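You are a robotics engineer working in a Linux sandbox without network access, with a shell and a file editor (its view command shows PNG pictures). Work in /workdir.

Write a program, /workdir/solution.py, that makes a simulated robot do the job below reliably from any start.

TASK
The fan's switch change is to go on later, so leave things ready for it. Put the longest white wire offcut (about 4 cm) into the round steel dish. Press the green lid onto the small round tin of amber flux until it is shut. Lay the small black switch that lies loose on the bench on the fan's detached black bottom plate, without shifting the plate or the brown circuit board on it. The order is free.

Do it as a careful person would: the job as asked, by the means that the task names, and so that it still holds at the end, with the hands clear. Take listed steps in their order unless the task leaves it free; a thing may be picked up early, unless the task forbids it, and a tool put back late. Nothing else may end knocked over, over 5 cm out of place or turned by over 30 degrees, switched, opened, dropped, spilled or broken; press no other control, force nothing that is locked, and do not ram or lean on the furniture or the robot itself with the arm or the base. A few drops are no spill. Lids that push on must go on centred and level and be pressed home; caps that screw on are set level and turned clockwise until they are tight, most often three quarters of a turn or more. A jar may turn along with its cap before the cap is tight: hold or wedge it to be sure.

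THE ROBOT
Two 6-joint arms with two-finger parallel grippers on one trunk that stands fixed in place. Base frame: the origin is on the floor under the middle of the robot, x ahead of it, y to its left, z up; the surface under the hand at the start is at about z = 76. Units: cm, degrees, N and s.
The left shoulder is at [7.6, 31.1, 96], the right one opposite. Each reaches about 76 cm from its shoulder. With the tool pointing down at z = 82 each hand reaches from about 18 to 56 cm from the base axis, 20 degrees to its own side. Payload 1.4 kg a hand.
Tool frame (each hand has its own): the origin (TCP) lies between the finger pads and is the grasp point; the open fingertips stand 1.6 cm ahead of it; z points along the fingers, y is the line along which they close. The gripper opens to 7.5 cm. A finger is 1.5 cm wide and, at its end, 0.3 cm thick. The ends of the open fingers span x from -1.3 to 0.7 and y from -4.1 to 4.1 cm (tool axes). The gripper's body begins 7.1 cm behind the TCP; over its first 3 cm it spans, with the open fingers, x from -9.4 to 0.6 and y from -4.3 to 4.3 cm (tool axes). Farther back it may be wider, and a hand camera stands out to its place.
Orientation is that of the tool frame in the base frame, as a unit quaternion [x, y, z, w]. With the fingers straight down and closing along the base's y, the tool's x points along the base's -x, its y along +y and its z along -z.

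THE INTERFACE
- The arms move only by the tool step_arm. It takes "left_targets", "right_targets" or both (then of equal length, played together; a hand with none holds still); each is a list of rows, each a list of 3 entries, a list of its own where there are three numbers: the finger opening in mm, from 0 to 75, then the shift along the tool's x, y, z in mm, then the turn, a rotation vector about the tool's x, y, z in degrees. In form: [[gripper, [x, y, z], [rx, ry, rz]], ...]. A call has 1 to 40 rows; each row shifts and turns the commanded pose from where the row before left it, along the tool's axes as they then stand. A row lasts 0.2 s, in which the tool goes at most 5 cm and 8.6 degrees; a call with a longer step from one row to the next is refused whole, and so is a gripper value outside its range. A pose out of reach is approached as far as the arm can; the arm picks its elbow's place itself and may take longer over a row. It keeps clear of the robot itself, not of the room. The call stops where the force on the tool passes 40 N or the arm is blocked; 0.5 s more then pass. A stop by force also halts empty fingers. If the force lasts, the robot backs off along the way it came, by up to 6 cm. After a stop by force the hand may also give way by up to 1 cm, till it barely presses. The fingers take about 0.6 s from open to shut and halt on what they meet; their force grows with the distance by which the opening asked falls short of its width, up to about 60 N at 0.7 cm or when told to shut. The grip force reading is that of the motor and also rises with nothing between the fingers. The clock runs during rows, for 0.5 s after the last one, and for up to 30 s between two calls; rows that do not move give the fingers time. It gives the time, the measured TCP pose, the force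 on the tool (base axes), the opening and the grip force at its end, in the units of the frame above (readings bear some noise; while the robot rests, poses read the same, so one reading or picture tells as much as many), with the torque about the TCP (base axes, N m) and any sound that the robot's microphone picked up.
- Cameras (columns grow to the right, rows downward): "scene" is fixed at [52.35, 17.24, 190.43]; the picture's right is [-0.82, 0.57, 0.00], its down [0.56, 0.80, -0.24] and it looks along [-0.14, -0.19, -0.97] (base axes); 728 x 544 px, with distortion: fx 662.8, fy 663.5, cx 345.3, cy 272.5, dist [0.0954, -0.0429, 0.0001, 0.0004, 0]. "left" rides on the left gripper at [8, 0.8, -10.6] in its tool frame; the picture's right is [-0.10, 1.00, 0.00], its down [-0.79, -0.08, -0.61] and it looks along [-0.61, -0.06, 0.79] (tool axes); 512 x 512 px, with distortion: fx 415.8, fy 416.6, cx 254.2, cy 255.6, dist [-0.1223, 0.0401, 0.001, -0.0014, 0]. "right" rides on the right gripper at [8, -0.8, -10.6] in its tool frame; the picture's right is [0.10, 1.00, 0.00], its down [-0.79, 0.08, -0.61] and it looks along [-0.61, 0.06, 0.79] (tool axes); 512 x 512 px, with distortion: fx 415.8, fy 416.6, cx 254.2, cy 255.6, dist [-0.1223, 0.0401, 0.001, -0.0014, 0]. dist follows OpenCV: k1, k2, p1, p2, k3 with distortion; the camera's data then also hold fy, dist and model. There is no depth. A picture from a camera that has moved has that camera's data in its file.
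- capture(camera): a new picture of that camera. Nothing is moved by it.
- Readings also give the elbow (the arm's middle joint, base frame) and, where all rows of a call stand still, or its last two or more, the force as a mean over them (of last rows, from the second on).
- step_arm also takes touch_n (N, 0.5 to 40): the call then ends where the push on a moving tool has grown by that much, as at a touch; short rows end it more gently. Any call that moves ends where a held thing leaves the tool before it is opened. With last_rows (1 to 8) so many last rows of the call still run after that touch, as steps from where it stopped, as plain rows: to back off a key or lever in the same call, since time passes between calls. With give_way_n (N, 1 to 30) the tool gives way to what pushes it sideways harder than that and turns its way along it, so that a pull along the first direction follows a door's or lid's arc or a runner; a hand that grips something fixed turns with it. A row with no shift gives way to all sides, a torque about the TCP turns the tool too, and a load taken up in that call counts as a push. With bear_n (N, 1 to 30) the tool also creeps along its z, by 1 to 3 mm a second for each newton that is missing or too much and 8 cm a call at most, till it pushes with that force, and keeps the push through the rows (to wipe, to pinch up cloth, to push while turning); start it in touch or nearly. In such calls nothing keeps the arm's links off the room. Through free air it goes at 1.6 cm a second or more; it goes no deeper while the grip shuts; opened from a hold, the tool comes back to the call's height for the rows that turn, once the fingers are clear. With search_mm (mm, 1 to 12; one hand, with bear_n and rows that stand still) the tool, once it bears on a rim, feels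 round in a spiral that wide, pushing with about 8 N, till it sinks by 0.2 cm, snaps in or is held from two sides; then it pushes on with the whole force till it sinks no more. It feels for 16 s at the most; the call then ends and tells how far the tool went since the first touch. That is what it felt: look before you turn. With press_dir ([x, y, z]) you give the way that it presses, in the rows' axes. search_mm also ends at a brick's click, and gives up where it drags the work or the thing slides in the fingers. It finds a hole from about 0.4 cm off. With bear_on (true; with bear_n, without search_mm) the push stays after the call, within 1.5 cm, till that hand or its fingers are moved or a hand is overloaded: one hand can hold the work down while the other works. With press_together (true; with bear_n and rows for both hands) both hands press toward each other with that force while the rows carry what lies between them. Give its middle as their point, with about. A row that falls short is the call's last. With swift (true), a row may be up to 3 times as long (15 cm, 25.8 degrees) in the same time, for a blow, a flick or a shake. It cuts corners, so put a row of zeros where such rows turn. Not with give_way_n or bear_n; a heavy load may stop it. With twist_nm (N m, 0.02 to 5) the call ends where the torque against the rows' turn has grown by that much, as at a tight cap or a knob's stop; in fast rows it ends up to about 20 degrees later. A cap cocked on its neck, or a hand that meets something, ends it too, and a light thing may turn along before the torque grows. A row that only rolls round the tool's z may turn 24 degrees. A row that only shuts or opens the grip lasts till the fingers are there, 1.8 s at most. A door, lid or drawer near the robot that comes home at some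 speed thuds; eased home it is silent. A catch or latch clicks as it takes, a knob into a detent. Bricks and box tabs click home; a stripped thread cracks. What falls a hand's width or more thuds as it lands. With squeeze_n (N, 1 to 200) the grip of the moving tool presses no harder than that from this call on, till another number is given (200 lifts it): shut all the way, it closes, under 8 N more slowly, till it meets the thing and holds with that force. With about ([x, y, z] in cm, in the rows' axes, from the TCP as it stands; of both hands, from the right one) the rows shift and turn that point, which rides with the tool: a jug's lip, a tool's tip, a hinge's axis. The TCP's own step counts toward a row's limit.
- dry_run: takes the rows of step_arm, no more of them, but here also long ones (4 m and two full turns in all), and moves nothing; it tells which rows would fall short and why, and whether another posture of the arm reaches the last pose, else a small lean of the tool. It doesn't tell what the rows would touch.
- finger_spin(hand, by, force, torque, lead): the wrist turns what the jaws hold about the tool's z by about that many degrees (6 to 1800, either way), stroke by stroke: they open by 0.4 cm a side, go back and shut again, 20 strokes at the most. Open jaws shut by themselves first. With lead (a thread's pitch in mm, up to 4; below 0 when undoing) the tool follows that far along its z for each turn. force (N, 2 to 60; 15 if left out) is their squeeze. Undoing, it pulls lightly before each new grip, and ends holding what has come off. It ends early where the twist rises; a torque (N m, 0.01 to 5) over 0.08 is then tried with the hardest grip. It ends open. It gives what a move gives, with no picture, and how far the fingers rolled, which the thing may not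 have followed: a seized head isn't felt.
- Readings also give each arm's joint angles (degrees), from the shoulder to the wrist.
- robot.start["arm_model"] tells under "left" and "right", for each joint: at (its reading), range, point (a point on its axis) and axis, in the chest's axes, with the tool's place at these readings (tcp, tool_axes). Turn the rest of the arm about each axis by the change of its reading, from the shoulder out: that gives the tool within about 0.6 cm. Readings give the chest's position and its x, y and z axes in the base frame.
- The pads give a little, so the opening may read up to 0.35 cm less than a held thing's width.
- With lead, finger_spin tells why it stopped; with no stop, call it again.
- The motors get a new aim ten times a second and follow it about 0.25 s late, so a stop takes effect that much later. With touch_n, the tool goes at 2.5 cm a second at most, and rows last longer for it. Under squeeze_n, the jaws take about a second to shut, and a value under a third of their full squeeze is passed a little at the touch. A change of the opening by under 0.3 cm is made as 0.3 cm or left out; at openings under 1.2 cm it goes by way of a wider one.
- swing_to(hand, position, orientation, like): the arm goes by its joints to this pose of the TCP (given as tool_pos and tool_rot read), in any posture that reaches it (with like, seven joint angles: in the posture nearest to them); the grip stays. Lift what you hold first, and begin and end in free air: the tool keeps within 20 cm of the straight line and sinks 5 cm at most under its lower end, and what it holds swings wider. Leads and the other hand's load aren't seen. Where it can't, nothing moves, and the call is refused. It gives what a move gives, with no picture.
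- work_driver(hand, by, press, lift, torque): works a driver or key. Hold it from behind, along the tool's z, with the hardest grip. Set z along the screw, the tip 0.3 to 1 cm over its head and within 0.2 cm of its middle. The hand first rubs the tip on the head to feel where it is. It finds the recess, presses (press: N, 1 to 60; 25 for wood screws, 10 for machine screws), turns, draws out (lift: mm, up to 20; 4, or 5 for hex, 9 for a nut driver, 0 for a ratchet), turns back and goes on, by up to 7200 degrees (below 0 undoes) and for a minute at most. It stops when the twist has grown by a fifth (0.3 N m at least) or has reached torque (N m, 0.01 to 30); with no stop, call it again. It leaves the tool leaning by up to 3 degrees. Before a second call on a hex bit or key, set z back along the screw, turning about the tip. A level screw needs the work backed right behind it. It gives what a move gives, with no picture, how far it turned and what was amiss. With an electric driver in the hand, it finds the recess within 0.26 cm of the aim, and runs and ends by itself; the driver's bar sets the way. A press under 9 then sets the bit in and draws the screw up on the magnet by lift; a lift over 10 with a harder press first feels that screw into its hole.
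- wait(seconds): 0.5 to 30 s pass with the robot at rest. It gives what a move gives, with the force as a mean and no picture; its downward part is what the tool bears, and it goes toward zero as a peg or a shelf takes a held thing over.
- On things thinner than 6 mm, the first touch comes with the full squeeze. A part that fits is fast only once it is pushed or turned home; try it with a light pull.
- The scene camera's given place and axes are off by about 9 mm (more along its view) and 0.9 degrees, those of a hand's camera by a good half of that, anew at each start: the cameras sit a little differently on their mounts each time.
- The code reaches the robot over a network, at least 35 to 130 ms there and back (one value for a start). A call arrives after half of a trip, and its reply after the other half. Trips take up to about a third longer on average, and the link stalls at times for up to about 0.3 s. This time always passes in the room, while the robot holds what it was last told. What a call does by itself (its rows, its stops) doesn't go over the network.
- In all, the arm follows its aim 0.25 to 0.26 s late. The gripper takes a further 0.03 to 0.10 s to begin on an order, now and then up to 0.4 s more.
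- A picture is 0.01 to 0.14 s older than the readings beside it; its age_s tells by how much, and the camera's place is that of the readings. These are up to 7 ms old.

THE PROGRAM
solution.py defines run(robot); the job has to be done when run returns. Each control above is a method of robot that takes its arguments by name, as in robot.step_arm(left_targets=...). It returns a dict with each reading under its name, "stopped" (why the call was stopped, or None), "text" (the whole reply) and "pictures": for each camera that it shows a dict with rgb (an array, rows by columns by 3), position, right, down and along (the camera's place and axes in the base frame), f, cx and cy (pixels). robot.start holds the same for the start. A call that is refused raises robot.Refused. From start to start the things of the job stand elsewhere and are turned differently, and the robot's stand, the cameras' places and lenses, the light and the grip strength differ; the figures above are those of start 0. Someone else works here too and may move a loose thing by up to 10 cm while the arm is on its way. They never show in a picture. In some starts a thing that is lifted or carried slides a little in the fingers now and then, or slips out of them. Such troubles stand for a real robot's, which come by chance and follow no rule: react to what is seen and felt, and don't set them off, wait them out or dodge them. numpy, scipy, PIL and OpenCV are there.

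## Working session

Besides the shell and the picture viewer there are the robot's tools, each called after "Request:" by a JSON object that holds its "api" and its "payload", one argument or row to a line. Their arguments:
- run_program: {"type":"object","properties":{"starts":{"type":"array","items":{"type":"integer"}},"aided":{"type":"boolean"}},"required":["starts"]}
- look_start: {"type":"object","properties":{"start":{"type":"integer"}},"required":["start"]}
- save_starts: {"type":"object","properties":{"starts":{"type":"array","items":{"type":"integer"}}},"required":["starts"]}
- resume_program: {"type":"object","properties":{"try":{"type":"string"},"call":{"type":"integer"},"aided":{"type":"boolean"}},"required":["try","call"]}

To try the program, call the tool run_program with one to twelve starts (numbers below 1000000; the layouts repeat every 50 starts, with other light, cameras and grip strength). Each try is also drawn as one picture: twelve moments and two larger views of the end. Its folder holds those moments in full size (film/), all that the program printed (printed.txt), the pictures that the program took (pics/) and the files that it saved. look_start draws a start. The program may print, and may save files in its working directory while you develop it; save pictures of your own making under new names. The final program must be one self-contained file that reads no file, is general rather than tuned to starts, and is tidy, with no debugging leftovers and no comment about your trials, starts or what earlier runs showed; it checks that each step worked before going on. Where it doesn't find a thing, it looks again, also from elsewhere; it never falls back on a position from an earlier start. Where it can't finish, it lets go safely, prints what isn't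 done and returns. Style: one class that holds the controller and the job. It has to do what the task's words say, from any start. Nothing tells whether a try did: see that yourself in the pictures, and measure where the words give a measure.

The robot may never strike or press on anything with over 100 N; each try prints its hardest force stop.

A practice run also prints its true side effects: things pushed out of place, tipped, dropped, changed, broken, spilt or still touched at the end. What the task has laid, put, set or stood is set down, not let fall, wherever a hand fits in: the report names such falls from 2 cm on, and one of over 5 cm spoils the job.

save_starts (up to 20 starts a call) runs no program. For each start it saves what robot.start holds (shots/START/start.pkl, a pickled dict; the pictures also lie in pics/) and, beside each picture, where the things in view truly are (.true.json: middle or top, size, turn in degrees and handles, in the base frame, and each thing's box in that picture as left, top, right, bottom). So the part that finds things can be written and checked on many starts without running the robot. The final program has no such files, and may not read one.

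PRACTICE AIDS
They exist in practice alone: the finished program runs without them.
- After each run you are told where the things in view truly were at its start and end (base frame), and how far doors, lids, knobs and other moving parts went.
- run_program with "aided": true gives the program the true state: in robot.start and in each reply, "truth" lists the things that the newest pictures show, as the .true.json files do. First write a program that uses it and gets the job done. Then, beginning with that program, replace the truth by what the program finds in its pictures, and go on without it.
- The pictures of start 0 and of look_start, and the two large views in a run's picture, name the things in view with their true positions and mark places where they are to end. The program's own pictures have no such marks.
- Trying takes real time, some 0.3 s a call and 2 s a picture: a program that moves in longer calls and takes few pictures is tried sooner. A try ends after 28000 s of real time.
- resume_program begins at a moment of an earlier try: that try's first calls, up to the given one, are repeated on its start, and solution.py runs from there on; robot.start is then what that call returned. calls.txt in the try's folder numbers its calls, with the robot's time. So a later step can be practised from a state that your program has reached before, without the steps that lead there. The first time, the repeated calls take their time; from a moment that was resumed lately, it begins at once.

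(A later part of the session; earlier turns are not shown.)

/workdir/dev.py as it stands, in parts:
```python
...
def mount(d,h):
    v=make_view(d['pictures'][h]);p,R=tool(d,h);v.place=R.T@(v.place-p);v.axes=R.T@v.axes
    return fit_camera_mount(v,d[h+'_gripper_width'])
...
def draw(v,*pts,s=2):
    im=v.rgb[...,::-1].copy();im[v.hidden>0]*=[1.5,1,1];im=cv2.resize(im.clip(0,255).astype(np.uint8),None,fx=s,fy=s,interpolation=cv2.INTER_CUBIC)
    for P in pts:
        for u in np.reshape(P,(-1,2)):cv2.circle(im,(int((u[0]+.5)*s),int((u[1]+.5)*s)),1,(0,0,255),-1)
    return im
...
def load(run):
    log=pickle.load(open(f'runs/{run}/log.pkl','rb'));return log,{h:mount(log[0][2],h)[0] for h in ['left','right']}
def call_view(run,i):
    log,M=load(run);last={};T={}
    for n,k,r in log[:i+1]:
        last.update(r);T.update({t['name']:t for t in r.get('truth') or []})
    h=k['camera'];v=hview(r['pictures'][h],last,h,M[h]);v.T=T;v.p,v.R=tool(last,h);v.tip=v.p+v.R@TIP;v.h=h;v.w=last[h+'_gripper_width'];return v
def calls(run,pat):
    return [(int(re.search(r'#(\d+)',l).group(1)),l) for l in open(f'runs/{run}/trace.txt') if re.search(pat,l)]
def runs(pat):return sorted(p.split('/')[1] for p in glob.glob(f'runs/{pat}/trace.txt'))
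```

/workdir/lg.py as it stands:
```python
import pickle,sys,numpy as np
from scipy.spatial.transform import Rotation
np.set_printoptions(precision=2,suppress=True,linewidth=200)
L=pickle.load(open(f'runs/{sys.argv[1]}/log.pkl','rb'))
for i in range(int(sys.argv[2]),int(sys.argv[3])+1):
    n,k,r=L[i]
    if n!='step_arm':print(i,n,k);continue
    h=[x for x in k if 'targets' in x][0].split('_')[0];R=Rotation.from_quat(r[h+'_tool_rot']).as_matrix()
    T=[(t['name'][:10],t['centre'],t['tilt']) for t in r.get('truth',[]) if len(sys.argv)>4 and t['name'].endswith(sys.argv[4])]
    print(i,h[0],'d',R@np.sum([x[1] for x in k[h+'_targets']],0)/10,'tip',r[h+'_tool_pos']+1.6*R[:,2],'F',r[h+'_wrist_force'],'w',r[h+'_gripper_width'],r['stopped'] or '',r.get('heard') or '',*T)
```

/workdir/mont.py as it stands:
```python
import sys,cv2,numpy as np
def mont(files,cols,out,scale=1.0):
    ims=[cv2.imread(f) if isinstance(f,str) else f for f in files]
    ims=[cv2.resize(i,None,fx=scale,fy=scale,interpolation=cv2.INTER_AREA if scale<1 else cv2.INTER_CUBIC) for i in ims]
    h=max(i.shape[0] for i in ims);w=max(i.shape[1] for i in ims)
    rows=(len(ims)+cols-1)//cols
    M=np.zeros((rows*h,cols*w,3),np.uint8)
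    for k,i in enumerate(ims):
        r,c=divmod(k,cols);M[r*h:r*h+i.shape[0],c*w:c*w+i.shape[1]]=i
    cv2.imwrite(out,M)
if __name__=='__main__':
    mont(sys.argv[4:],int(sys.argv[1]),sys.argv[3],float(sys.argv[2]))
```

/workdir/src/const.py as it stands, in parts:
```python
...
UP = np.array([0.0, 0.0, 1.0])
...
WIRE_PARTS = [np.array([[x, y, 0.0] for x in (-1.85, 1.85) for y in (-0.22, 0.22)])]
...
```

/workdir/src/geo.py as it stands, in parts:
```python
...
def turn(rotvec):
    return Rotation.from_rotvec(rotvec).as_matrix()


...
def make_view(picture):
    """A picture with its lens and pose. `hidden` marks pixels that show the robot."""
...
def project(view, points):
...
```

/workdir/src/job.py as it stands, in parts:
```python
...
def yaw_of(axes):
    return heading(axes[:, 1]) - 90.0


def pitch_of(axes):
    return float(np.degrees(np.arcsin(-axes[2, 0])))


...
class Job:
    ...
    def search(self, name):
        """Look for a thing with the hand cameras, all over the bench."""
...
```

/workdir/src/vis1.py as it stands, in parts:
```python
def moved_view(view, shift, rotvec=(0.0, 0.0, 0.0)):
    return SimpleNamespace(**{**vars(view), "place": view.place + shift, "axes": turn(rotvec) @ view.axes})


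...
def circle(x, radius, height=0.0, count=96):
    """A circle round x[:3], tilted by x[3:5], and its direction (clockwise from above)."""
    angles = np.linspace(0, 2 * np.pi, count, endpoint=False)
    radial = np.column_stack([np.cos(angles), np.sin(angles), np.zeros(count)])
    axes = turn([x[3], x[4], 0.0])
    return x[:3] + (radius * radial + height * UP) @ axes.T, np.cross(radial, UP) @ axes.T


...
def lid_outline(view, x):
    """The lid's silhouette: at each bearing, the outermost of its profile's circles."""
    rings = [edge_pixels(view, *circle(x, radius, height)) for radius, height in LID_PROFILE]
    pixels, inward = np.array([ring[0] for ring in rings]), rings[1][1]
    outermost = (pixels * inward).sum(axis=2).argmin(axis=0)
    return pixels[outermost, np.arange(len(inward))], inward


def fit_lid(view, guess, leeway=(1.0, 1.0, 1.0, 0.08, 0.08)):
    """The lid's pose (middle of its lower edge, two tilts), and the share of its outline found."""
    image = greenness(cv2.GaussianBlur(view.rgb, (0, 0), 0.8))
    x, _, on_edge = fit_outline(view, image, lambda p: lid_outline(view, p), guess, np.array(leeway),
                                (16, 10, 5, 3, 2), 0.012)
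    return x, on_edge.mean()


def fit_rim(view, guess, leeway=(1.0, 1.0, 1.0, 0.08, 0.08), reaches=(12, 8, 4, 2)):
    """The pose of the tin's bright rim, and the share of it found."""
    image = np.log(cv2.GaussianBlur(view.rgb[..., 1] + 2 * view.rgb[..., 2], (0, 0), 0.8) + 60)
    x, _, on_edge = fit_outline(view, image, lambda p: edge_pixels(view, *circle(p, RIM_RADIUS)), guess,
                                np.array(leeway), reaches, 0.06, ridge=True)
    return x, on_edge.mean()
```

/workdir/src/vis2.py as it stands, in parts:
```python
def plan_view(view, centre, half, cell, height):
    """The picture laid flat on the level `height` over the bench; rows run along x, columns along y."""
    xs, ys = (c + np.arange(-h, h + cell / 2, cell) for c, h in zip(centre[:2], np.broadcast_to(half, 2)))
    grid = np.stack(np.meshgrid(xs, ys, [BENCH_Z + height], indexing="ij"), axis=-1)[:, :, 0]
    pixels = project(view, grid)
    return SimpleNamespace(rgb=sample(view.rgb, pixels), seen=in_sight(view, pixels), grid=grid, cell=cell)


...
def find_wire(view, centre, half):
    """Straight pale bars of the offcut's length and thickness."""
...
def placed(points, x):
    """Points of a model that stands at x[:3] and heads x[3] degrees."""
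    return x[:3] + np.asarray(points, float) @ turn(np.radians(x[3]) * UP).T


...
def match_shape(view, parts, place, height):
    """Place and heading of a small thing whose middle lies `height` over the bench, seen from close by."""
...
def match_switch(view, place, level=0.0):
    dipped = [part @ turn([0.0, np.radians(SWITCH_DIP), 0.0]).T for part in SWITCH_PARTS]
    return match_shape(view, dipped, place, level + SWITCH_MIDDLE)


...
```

```bash
cd /workdir && rm -f v/*.png; cat > t15.py <<'E'
from dev import *
ims=[]
for run in runs('00[89]*'):
  for i,l in calls(run,'seen_at_goal left wire'):
    v=call_view(run,i);T=np.array(v.T['screw dish']['centre']);T[2]=77.5
    s=match_shape(v,WIRE_PARTS,T,1.75);w=find_wire(moved_view(v,-1.5*UP),T,5.0)
    print(run,i,s.position,s.yaw,'%.2f'%s.score,v.T['white wire offcut']['centre'],[(x.position,round(x.score,2)) for x in w])
    ims.append(draw(v,s=1)[0:330,60:460])
mont(ims,3,'v/a.png')
E
python3 t15.py; grep -vE "park|grip " runs/009_start1/trace.txt | awk '{split($2,a,"#"); if (a[2]>=100 && a[2]<214) print}' | sed -E 's/plate \[[^;]*; dish [^;]*; //; s/; wire.*//; s/ lag \[[^]]*\]//; s/ g [0-9]+ F \[[^]]*\]//; s/  +/ /g' | cut -c1-170
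```

```text
008_start2 65 [54.35 22.61 76.  ] -125.0 0.48 [35.2, 15.6, 76.2] []
009_start0 59 [54.39 22.25 76.  ] -10.0 0.75 [54.2, 22.5, 77.6] []
009_start1 48 [54.75 21.66 76.  ] -10.0 0.71 [54.1, 22.3, 77.6] []
009_start3 48 [54.71 27.25 76.  ] -5.0 0.71 [54.1, 27.3, 77.6] [(array([54.71, 27.26, 76.  ]), 0.36)]
009_start4 48 [54.39 21.93 76.  ] -10.0 0.65 [54.0, 22.6, 77.6] [(array([58.52, 26.23, 76.  ]), 0.2)]
009_start5 60 [59.21 27.02 76.  ] -5.0 0.76 [59.1, 27.4, 77.6] []
009_start6 50 [53.94 26.89 76.  ] -180.0 0.68 [54.1, 27.0, 77.6] []
009_start7 48 [54.89 22.02 76.  ] -10.0 0.77 [54.1, 22.5, 77.6] []
009_start8 48 [55.07 22.16 76.  ] -10.0 0.76 [54.3, 22.4, 77.6] []
 108.6 #101 survey -> None tin [27.6 -2. 76. ] y0 s1.02; lid [41.8 6.4 76. ] y0 s0.44
 108.6 #101 choose left lid [41.8 6.4 85. ] .. .. -> <-33,10,0> tip [25.01 47.94 98.58] w 7.49
 115.0 #104 sight left lid 6.00 -> [42.37 4.07 76.13] y0 s1.00 t[-2.08 -2.45] tip [41.97 6.15 85.61] w 7.49 TRUE [41.9, 6.0, 76.4] y96.0 t0
 115.0 #104 choose left lid [42.37 4.07 76.13] .. .. -> <-35,-0,0> tip [41.97 6.15 85.61] w 7.49
 116.5 #106 sight left lid 2.50 -> [41.91 4.26 75.71] y0 s1.00 t[-1.78 -1.45] tip [42.31 4.15 84.35] w 7.49 TRUE [41.9, 6.0, 76.4] y96.0 t0
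 117.9 #108 sight left lid 2.50 -> [41.81 4.38 76.02] y0 s1.00 t[-1.35 -2.01] tip [41.78 4.49 79.1 ] w 7.49 TRUE [41.9, 6.0, 76.4] y96.0 t0
 118.8 #110 sight left lid 2.50 -> [41.74 4.4 75.9 ] y0 s1.00 t[-1.63 -2.37] tip [42.16 4.21 78.24] w 7.49 TRUE [41.9, 6.0, 76.4] y96.0 t0
 128.5 #122 lower left [41.74 4.4 75.9 ] 1.50 -> True tip [41.72 4.42 76.05] w 7.49
 128.5 #123 sight left lid 2.50 0.00 -> [41.6 4.47 75.82] y0 s1.00 t[-1.8 -2.7] tip [41.72 4.42 76.05] w 7.49 TRUE [41.9, 6.0, 76.4] y96.0 t0
 134.1 #127 grasp left lid <-35,-0,0> -> None tip [41.07 4.81 77.55] w 5.85
 138.1 #130 carry left [28.99 -5.58 82.3 ] <-57,2,-0> -> None tip [28.94 -5.51 81.75] w 5.85
 138.1 #131 sight left tin 5.00 -> [26.77 -4.32 75.86] y0 s0.62 t[-5.3 1.51] tip [28.94 -5.51 81.75] w 5.85 TRUE [27.7, -2.1, 76.9] y16.0 t0
 140.3 #133 settle left [26.82 -4.42 81.54] -> None tip [26.85 -4.44 81.7 ] w 5.85
 140.3 #134 lid_in_hand left view -> [26.76 -4.35 81.36 -0.04 -0.02] tip [26.85 -4.44 81.7 ] w 5.85 TRUE lid-tin [ 0.1 -0.3 4.8] t2
 144.4 #139 settle left [26.84 -4.31 80.79] -> None tip [26.96 -4.57 81.05] w 5.85
 144.4 #140 lid_in_hand left view -> [26.87 -4.49 80.7 -0.05 -0.03] tip [26.96 -4.57 81.05] w 5.85 TRUE lid-tin [ 0.1 -0.4 4.2] t1
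 146.2 #142 settle left [26.85 -4.23 79.8 ] -> None tip [26.86 -4.24 79.79] w 5.85
 146.2 #143 lid_in_hand left view -> [26.77 -4.15 79.46 -0.06 -0.03] tip [26.86 -4.24 79.79] w 5.85 TRUE lid-tin [-0.1 -0.2 3. ] t1
 154.3 #153 lower left [26.84 -4.06 77.85] 1.00 -> True tip [27.1 -4.33 78.07] w 5.85 TRUE lid-tin [ 0.2 -0.2 1.3] t0
 157.7 #156 release left -> None tip [26.82 -3.81 80.44] w 7.25 TRUE lid-tin [ 0.2 -0.3 1.1] t10
 157.7 #156 seat_lid left -> None tip [26.82 -3.81 80.44] w 7.25
 157.7 #157 sight left lid 2.50 -> [27.04 -4.23 77.75] y0 s0.98 t[3.22 4.47] tip [26.82 -3.81 80.44] w 7.25 TRUE [27.9, -2.4, 78.0] y73.0 t10
 169.8 #168 lower left [27.21 -4.48 78.56] 1.50 -> True tip [27.3 -4.59 78.68] w 0.00 TRUE lid-tin [ 0.2 -0.3 1.1] t10
 186.3 #186 press_lid left -> False tip [26.9 -3.96 80.22] w 0.00 TRUE lid-tin [ 0.3 -0.2 1.1] t10
 187.5 #188 sight left lid 2.50 -> [27.09 -4.51 77.78] y0 s0.97 t[2.63 4.86] tip [26.91 -4. 85.02] w 7.49 TRUE [28.0, -2.3, 78.0] y73.0 t10
 188.8 #190 sight left lid 2.50 -> [27.04 -4.19 77.52] y0 s0.97 t[2.22 4.93] tip [26.96 -4.52 82.07] w 7.49 TRUE [28.0, -2.3, 78.0] y73.0 t10
 190.0 #192 sight left lid 2.50 -> [27.01 -4.17 77.49] y0 s0.99 t[1.98 4.58] tip [27.25 -4.36 80. ] w 7.49 TRUE [28.0, -2.3, 78.0] y73.0 t10
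 198.1 #202 lower left [27.01 -4.17 77.49] 0.00 -> False tip [27.02 -4.18 77.35] w 7.49 TRUE lid-tin [ 0.3 -0.2 1.1] t10
 198.1 #203 sight left lid 2.50 0.00 -> [26.86 -4.03 77.54] y0 s0.91 t[2.48 5.13] tip [27.02 -4.18 77.35] w 7.49 TRUE [28.0, -2.3, 78.0] y73.0 t10
 202.9 #206 grasp left lid <-57,2,-0> -> None tip [26.59 -3.65 78.97] w 5.85
 204.7 #208 carry left [27.55 -5.6 82.3 ] <-59,2,-0> -> None tip [27.24 -5.37 81.6 ] w 5.85
 204.7 #209 sight left tin 5.00 -> [26.62 -4. 76.06] y0 s0.59 t[-4.15 -0.81] tip [27.24 -5.37 81.6 ] w 5.85 TRUE [27.6, -1.9, 76.9] y16.0 t0
 206.6 #211 settle left [26.78 -4.15 81.29] -> None tip [26.77 -4.24 81.44] w 5.85
 206.6 #212 lid_in_hand left view -> [26.77 -4.3 81.81 0. 0.01] tip [26.77 -4.24 81.44] w 5.85 TRUE lid-tin [ 0.1 -0.6 5.3] t5
```

View /workdir/v/a.png

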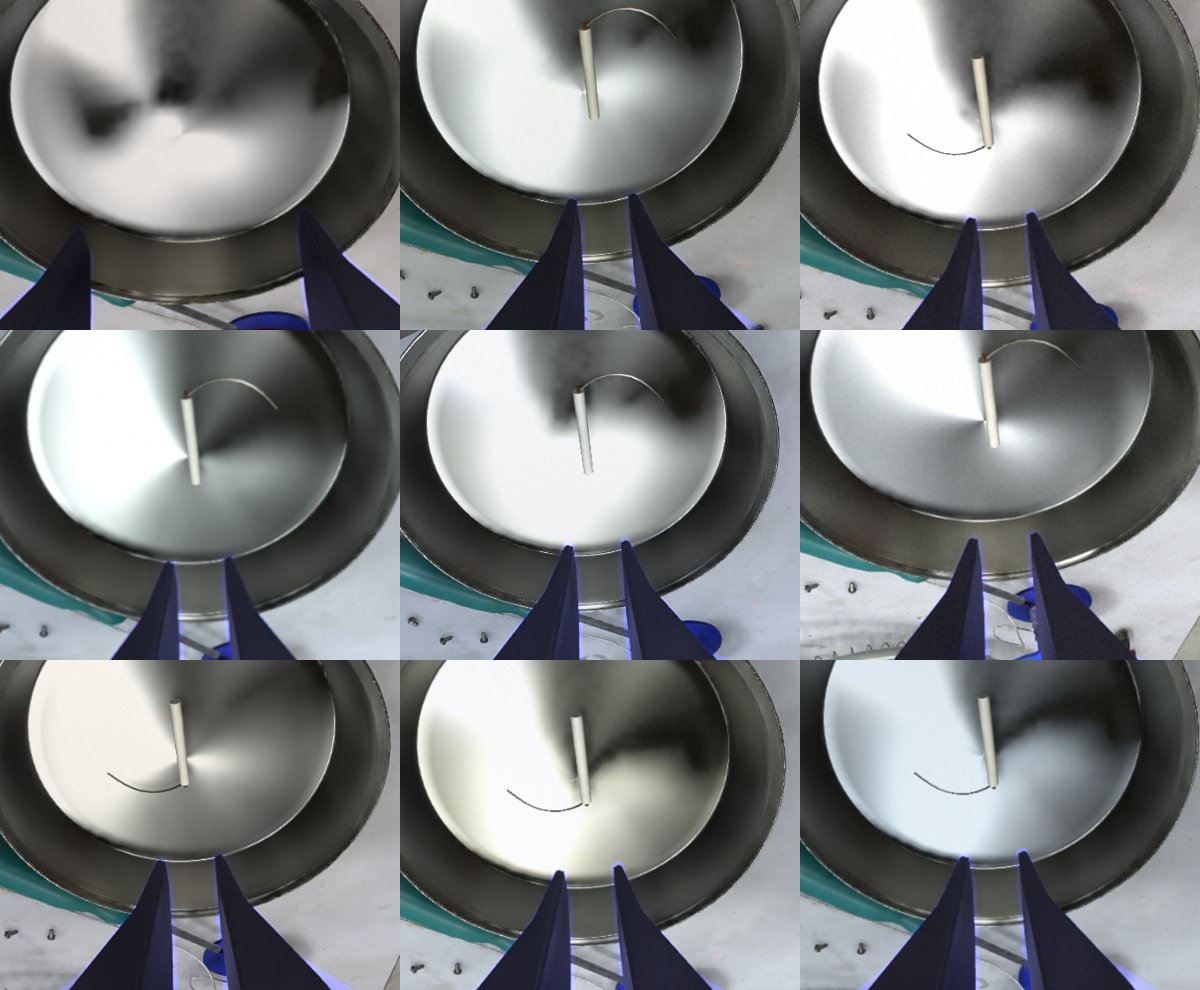

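```bash
cd /workdir && python3 lg.py 009_start1 142 153 "tin lid" | cut -c1-150; cat > t16.py <<'E'
from dev import *
rows=[]
for run in runs('00[89]*'):
  for i,l in calls(run,'lid_in_hand'):
    v=call_view(run,i);L=np.array(v.T['flux tin lid']['centre']);T=np.array(v.T['flux tin']['centre'])
    x0=np.array([float(a) for a in re.search(r'-> \[([^]]*)\]',l).group(1).split()])
    x,f=fit_lid(v,x0,(0.5,0.5,0.3,0.06,0.06))
    o=lid_outline(v,x)[0].round().astype(np.int32);cv2.fillPoly(v.hidden,[o],1.0);cv2.polylines(v.hidden,[o],True,1.0,7)
    true=(L-0.4*UP)-(T+0.9*UP)
    r,g=fit_rim(v,np.r_[x[:3]-true,x[3:]],(0.4,0.4,0.3,0.03,0.03),(8,4,2))
    Y=turn(np.radians(yaw_of(v.R))*UP)
    e=((x-r)[:3]-true)@Y
    rows.append(np.r_[e,true[2]]);print(run,i,v.h[0],'pitch %.0f'%pitch_of(v.R),'gap %.1f'%true[2],'err',e,'lid %.2f rim %.2f'%(f,g),np.degrees(x[3:]),np.degrees(r[3:]))
rows=np.array(rows);print(rows.mean(0),rows.std(0))
E
python3 t16.py
```

```text
142 l d [-0.15  0.21 -0.34] tip [26.86 -4.24 79.79] F [1.0, -1.1, 0.6] w 5.85   ('flux tin l', [27.6, -2.3, 79.9], 1)
143 capture {'camera': 'left'}
144 l d [-0.02  0.13 -0.25] tip [26.72 -4.11 79.49] F [2.6, -4.5, -0.3] w 5.85   ('flux tin l', [27.5, -2.1, 79.6], 1)
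145 l d [ 0.08  0.04 -0.25] tip [26.65 -3.95 79.18] F [-1.3, 2.4, 0.3] w 5.85   ('flux tin l', [27.5, -2.0, 79.3], 1)
146 l d [ 0.13 -0.08 -0.25] tip [26.72 -4.   79.17] F [-2.8, 2.7, 0.4] w 5.85   ('flux tin l', [27.5, -2.0, 79.3], 1)
147 l d [ 0.08 -0.04 -0.25] tip [26.77 -3.98 78.9 ] F [-4.0, 5.4, 0.8] w 5.85   ('flux tin l', [27.6, -2.0, 79.0], 1)
148 l d [ 0.05 -0.06 -0.25] tip [26.8  -4.01 78.58] F [-3.6, 4.4, 1.0] w 5.85   ('flux tin l', [27.6, -2.1, 78.7], 1)
149 l d [ 0.03 -0.03 -0.25] tip [26.94 -4.13 78.45] F [-2.0, 1.2, 1.9] w 5.85   ('flux tin l', [27.7, -2.2, 78.6], 1)
150 l d [-0.07  0.05 -0.25] tip [26.99 -4.19 78.27] F [-0.3, 1.1, 1.2] w 5.85   ('flux tin l', [27.8, -2.2, 78.4], 1)
151 l d [-0.   -0.   -0.25] tip [27.07 -4.34 78.16] F [-2.7, 4.4, 2.2] w 5.85   ('flux tin l', [27.9, -2.3, 78.3], 0)
152 l d [-0.   -0.   -0.25] tip [27.09 -4.33 78.09] F [-0.5, -0.3, 2.8] w 5.85   ('flux tin l', [27.9, -2.3, 78.2], 0)
153 l d [-0.   -0.   -0.25] tip [27.1  -4.33 78.07] F [-0.3, -2.6, 3.9] w 5.85   ('flux tin l', [27.9, -2.3, 78.2], 0)
008_start2 159 l pitch 0 gap 3.9 err [ 0.02 -0.03 -0.4 ] lid 0.81 rim 0.34 [-0.03 -1.03] [ 1.23 -1.03]
008_start2 162 l pitch 1 gap 3.1 err [ 0.09  0.01 -0.24] lid 0.81 rim 0.27 [-0.32 -1.4 ] [ 0.35 -0.9 ]
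008_start2 166 l pitch 1 gap 2.1 err [-0.05  0.01  0.15] lid 0.80 rim 0.22 [-1.21 -2.14] [-1.62 -2.88]
009_start0 140 r pitch -1 gap 2.8 err [-0.13 -0.01  0.15] lid 0.74 rim 0.34 [-1.14 -0.29] [-0.52  0.07]
009_start0 143 r pitch -1 gap 2.6 err [-0.11 -0.    0.12] lid 0.73 rim 0.34 [-0.92 -0.55] [-0.37 -0.3 ]
009_start0 146 r pitch -0 gap 1.8 err [-0.03 -0.01  0.04] lid 0.72 rim 0.25 [-0.25 -1.63] [-0.06 -1.46]
009_start1 134 l pitch 1 gap 3.5 err [-0.23  0.01 -0.01] lid 0.83 rim 0.32 [-2.27 -0.99] [-1.95 -0.77]
009_start1 140 l pitch 2 gap 2.9 err [-0.1   0.03  0.01] lid 0.83 rim 0.43 [-2.94 -1.45] [-2.6  -1.41]
009_start1 143 l pitch 3 gap 1.7 err [-0.09  0.08 -0.07] lid 0.82 rim 0.30 [-3.29 -1.96] [-3.25 -1.52]
009_start1 212 l pitch 1 gap 4.0 err [-0.24 -0.04 -0.12] lid 0.78 rim 0.47 [0.29 0.63] [-2.29 -0.42]
009_start1 215 l pitch 2 gap 2.8 err [-0.24 -0.01  0.06] lid 0.75 rim 0.36 [0.01 0.42] [-0.81  0.16]
009_start1 219 l pitch 2 gap 1.9 err [-0.1  -0.03 -0.02] lid 0.77 rim 0.34 [-1.05 -0.19] [-1.58 -0.24]
009_start3 141 l pitch 22 gap 3.6 err [ 0.12 -0.06 -0.15] lid 0.83 rim 0.57 [-0.89 -3.07] [-0.4  -2.22]
009_start3 145 l pitch 23 gap 2.6 err [ 0.14  0.01 -0.14] lid 0.83 rim 0.45 [-0.92 -3.73] [ 0.01 -2.48]
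009_start3 148 l pitch 23 gap 1.8 err [ 0.15 -0.02 -0.19] lid 0.70 rim 0.36 [-1.51 -4.32] [-0.08 -3.31]
009_start3 318 l pitch 23 gap 3.3 err [ 0.11  0.02 -0.21] lid 0.88 rim 0.65 [-0.43 -2.68] [ 0.78 -1.15]
009_start3 320 l pitch 23 gap 2.8 err [ 0.11 -0.05 -0.16] lid 0.88 rim 0.48 [-0.28 -2.63] [ 0.48 -1.41]
009_start3 323 l pitch 23 gap 1.9 err [ 0.13  0.02 -0.15] lid 0.74 rim 0.34 [-0.9  -3.67] [-0.37 -2.9 ]
009_start4 390 l pitch 7 gap 3.7 err [-0.05  0.05 -0.15] lid 0.82 rim 0.44 [-2.48 -0.56] [-1.96 -1.22]
009_start4 394 l pitch 8 gap 3.0 err [ 0.01  0.08 -0.15] lid 0.81 rim 0.31 [-2.74 -1.9 ] [-1.75 -1.95]
009_start4 397 l pitch 8 gap 1.8 err [ 0.08  0.04 -0.32] lid 0.77 rim 0.36 [-3.06 -2.36] [-2.26 -1.8 ]
009_start5 456 l pitch 15 gap 3.9 err [ 0.19  0.03 -0.21] lid 0.82 rim 0.51 [-0.11  0.47] [0.6  2.13]
009_start5 459 l pitch 16 gap 2.8 err [ 0.12 -0.01 -0.14] lid 0.82 rim 0.35 [-0.25 -0.18] [-0.01  0.08]
009_start5 462 l pitch 16 gap 1.8 err [0.03 0.02 0.02] lid 0.73 rim 0.32 [-0.37 -1.32] [-1.3  -0.13]
009_start6 135 l pitch -2 gap 3.9 err [ 0.16  0.06 -0.15] lid 0.80 rim 0.26 [-0.12  1.94] [-0.04  2.44]
009_start6 138 l pitch -1 gap 2.9 err [ 0.15  0.   -0.1 ] lid 0.80 rim 0.23 [-1.38  1.05] [-1.15  1.26]
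009_start6 141 l pitch -1 gap 1.8 err [ 0.05 -0.   -0.11] lid 0.79 rim 0.19 [-2.    0.26] [-1.89  0.63]
009_start7 134 r pitch -1 gap 3.1 err [ 0.01 -0.1  -0.  ] lid 0.69 rim 0.44 [-0.31  2.01] [0.31 1.84]
009_start7 136 r pitch -2 gap 2.5 err [-0.08 -0.04  0.1 ] lid 0.70 rim 0.35 [-0.41  1.55] [0.25 1.66]
009_start7 141 r pitch -1 gap 1.7 err [ 0.   -0.02  0.03] lid 0.69 rim 0.30 [0.68 1.2 ] [0.86 1.35]
009_start8 222 r pitch -4 gap 2.9 err [ 0.18 -0.08  0.03] lid 0.79 rim 0.26 [-2.19  4.47] [-1.99  4.23]
009_start8 227 r pitch -3 gap 2.4 err [ 0.16 -0.1   0.  ] lid 0.75 rim 0.23 [-1.43  3.71] [-1.43  3.78]
009_start8 230 r pitch -3 gap 2.0 err [ 0.07 -0.07 -0.04] lid 0.75 rim 0.27 [-1.23  3.12] [-1.25  3.36]
[ 0.02 -0.01 -0.08  2.71] [0.12 0.04 0.13 0.73]
```

```bash
cd /workdir && rm -f v/*.png; cat > t17.py <<'E'
from dev import *
log,M=load('009_start0')
r=[r for n,k,r in log if n=='capture' and k['camera']=='scene'][0]
v=make_view(r['pictures']['scene'])
p=plan_view(v,np.array([48,0,0]),np.array([34,62]),0.08,0.0)
im=(255*(p.rgb/255)**0.7)[::-1,::-1,::-1].astype(np.uint8).copy()
for x in range(20,81,10):
  for y in range(-60,61,10):
    c=(int((62-y)/0.08),int((82-x)/0.08));cv2.circle(im,c,2,(0,0,255),-1)
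    if x==20 or y==60:cv2.putText(im,f'{x},{y}',c,0,0.45,(0,255,255),1)
cv2.imwrite('v/a.png',im)
E
python3 t17.py
```

```text
(no output)
```

View /workdir/v/a.png

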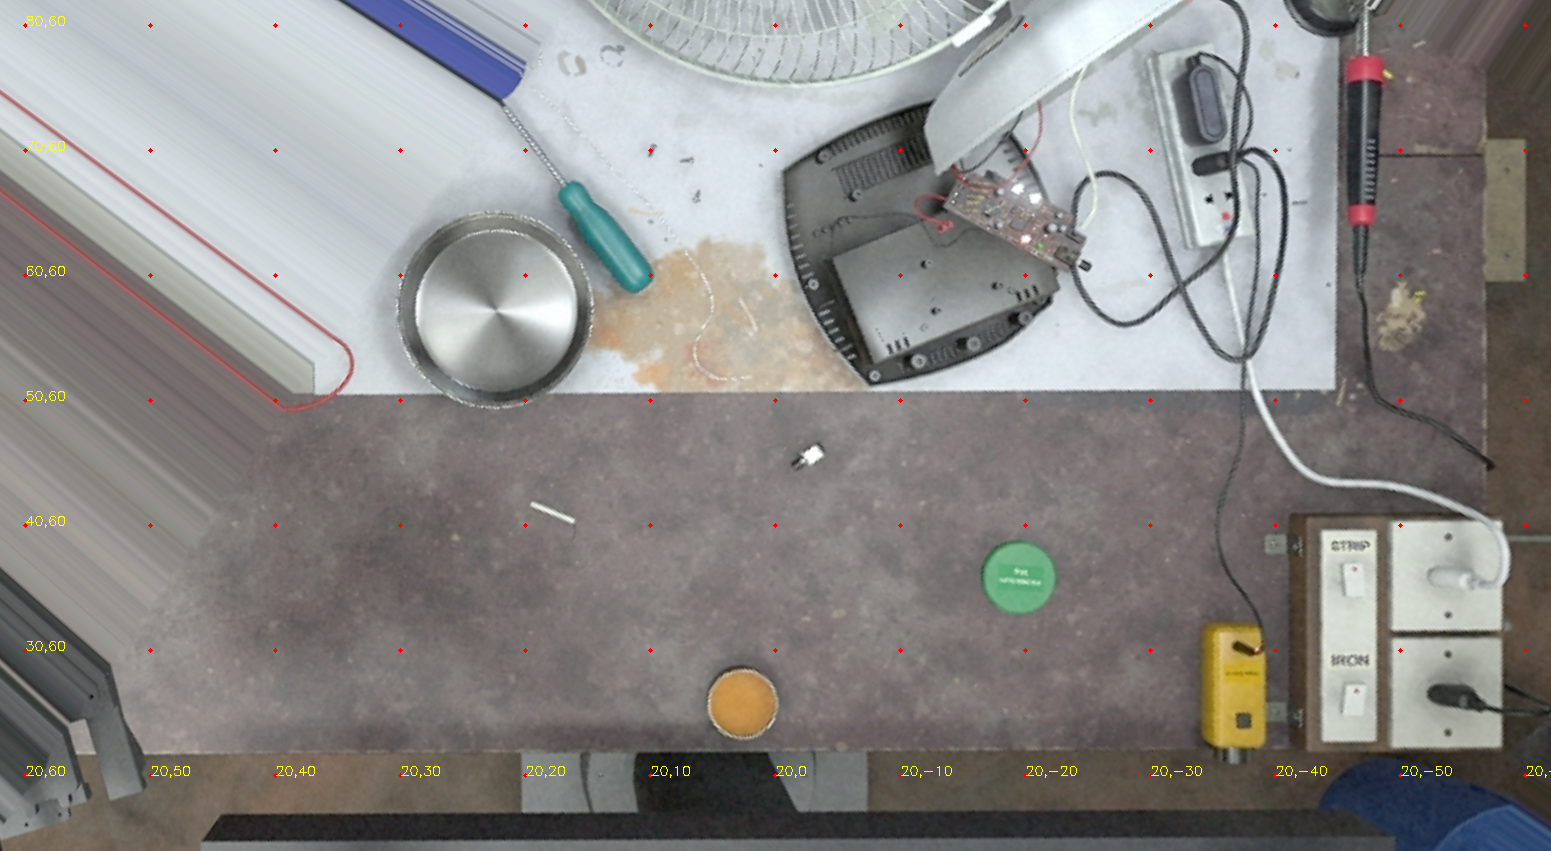

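```bash
cd /workdir && cat > t18.py <<'E'
from dev import *
import dev
def mk(sig,faint):
    def ef(plan, f, blur=0.8):
        image = np.log(plan.rgb + 10)
        image = cv2.GaussianBlur(image, (0, 0), blur) - (cv2.GaussianBlur(image, (0, 0), sig) if sig else 0)
        gx, gy = cv2.Sobel(image, cv2.CV_32F, 0, 1) / 8, cv2.Sobel(image, cv2.CV_32F, 1, 0) / 8
        weight = plan.seen / ((gx * gx + gy * gy).mean(axis=2) + faint ** 2)
        return [(part.mean(axis=2) * weight).astype(np.float32) for part in (gx * gx - gy * gy, 2 * gx * gy)]
    return ef
S={k:[] for k in ['wire+','wire-','swp+','swp-','sw+','swc+','sw-']}
for run in runs('00[89]*'):
  for i,l in calls(run,'seen_at_goal left wire'):
    v=call_view(run,i);T=np.array(v.T['screw dish']['centre']);S['wire-' if run[2]=='8' else 'wire+'].append((v,T,1.75,1))
    if run[2]=='9':
        s=match_shape(v,WIRE_PARTS,T,1.75);u=SimpleNamespace(**vars(v));u.hidden=v.hidden.copy();cv2.polylines(u.hidden,[project(v,placed([[-1.9,0,1.75],[1.9,0,1.75]],np.r_[s.position,s.yaw])).astype(np.int32)],False,1.0,22);S['wire-'].append((u,T,1.75,1))
  for i,l in calls(run,'seen_at_goal right switch'):
    v=call_view(run,i);T=np.array(v.T['new power switch']['centre']);S['swp+'].append((v,T,4.0,0))
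    s=match_switch(v,T,4.0);u=SimpleNamespace(**vars(v));u.hidden=v.hidden.copy();cv2.polylines(u.hidden,[project(v,placed([[-0.3,0,4.6],[1.7,0,4.6]],np.r_[s.position,s.yaw])).astype(np.int32)],False,1.0,50);S['swp-'].append((u,T,4.0,0))
  for i,l in calls(run,'sight right switch 2.50 [-0-9]')[:1]:
    v=call_view(run,i);T=np.array(v.T['new power switch']['centre']);S['swc+'].append((moved_view(v,-float(l.split()[6])*UP),T,0,0))
  for i,l in calls(run,'sight right switch 6.00')[:1]:
    v=call_view(run,i);T=np.array(v.T['new power switch']['centre']);S['sw+'].append((v,T,0,0));S['sw-'].append((v,T+[1,7,0],0,0))
for sig,f in [(0,0.025),(4,0.02),(2.5,0.015)]:
    dev.edge_field=mk(sig,f);print(sig,f)
    for k,L in S.items():print('  ',k,np.sort([(match_shape(v,WIRE_PARTS,T,h) if w else match_switch(v,T,h)).score for v,T,h,w in L]))
E
time python3 t18.py
```

```text
Traceback (most recent call last):
  File "/workdir/t18.py", line 21, in <module>
    v=call_view(run,i);T=np.array(v.T['new power switch']['centre']);S['swc+'].append((moved_view(v,-float(l.split()[6])*UP),T,0,0))
                                                                                                     ~~~~~^^^^^^^^^^^^^^
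ValueError: could not convert string to float: '->'

real	0m1.639s
user	0m1.170s
sys	0m0.153s
```

```bash
cd /workdir; sed -i "s/'sight right switch 2.50 \[-0-9\]'/'sight right switch 2.50 -?[0-9]'/" t18.py && time python3 t18.py
```

```text
0 0.025
   wire+ [0.65 0.68 0.71 0.71 0.75 0.76 0.76 0.77]
   wire- [0.29 0.33 0.48 0.49 0.5  0.5  0.51 0.58 0.59]
   swp+ [0.4  0.45 0.48 0.49 0.53 0.54 0.55]
   swp- [0.34 0.36 0.39 0.4  0.44 0.51 0.51]
   sw+ [0.59 0.62 0.64 0.64 0.64 0.66 0.68 0.68 0.69]
   swc+ [0.38 0.41 0.42 0.43 0.5  0.5  0.51 0.51 0.57]
   sw- [0.1  0.11 0.12 0.14 0.15 0.15 0.19 0.22 0.28]
4 0.02
   wire+ [0.66 0.69 0.71 0.71 0.73 0.76 0.77 0.81]
   wire- [0.22 0.23 0.25 0.27 0.27 0.27 0.27 0.29 0.29]
   swp+ [0.42 0.43 0.46 0.47 0.49 0.51 0.52]
   swp- [0.35 0.36 0.38 0.41 0.41 0.48 0.48]
   sw+ [0.52 0.54 0.56 0.6  0.61 0.61 0.63 0.65 0.65]
   swc+ [0.42 0.43 0.44 0.47 0.47 0.5  0.53 0.53 0.56]
   sw- [0.08 0.08 0.11 0.11 0.12 0.14 0.2  0.2  0.26]
2.5 0.015
   wire+ [0.65 0.69 0.71 0.72 0.75 0.77 0.77 0.81]
   wire- [0.16 0.25 0.27 0.28 0.29 0.29 0.3  0.31 0.32]
   swp+ [0.39 0.41 0.45 0.46 0.49 0.5  0.52]
   swp- [0.36 0.38 0.39 0.4  0.41 0.47 0.48]
   sw+ [0.56 0.57 0.61 0.61 0.64 0.64 0.64 0.65 0.67]
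   swc+ [0.4  0.42 0.44 0.45 0.48 0.48 0.52 0.55 0.56]
   sw- [0.06 0.06 0.08 0.08 0.1  0.12 0.2  0.22 0.26]
real	1m8.838s
user	1m7.740s
sys	0m0.802s
```

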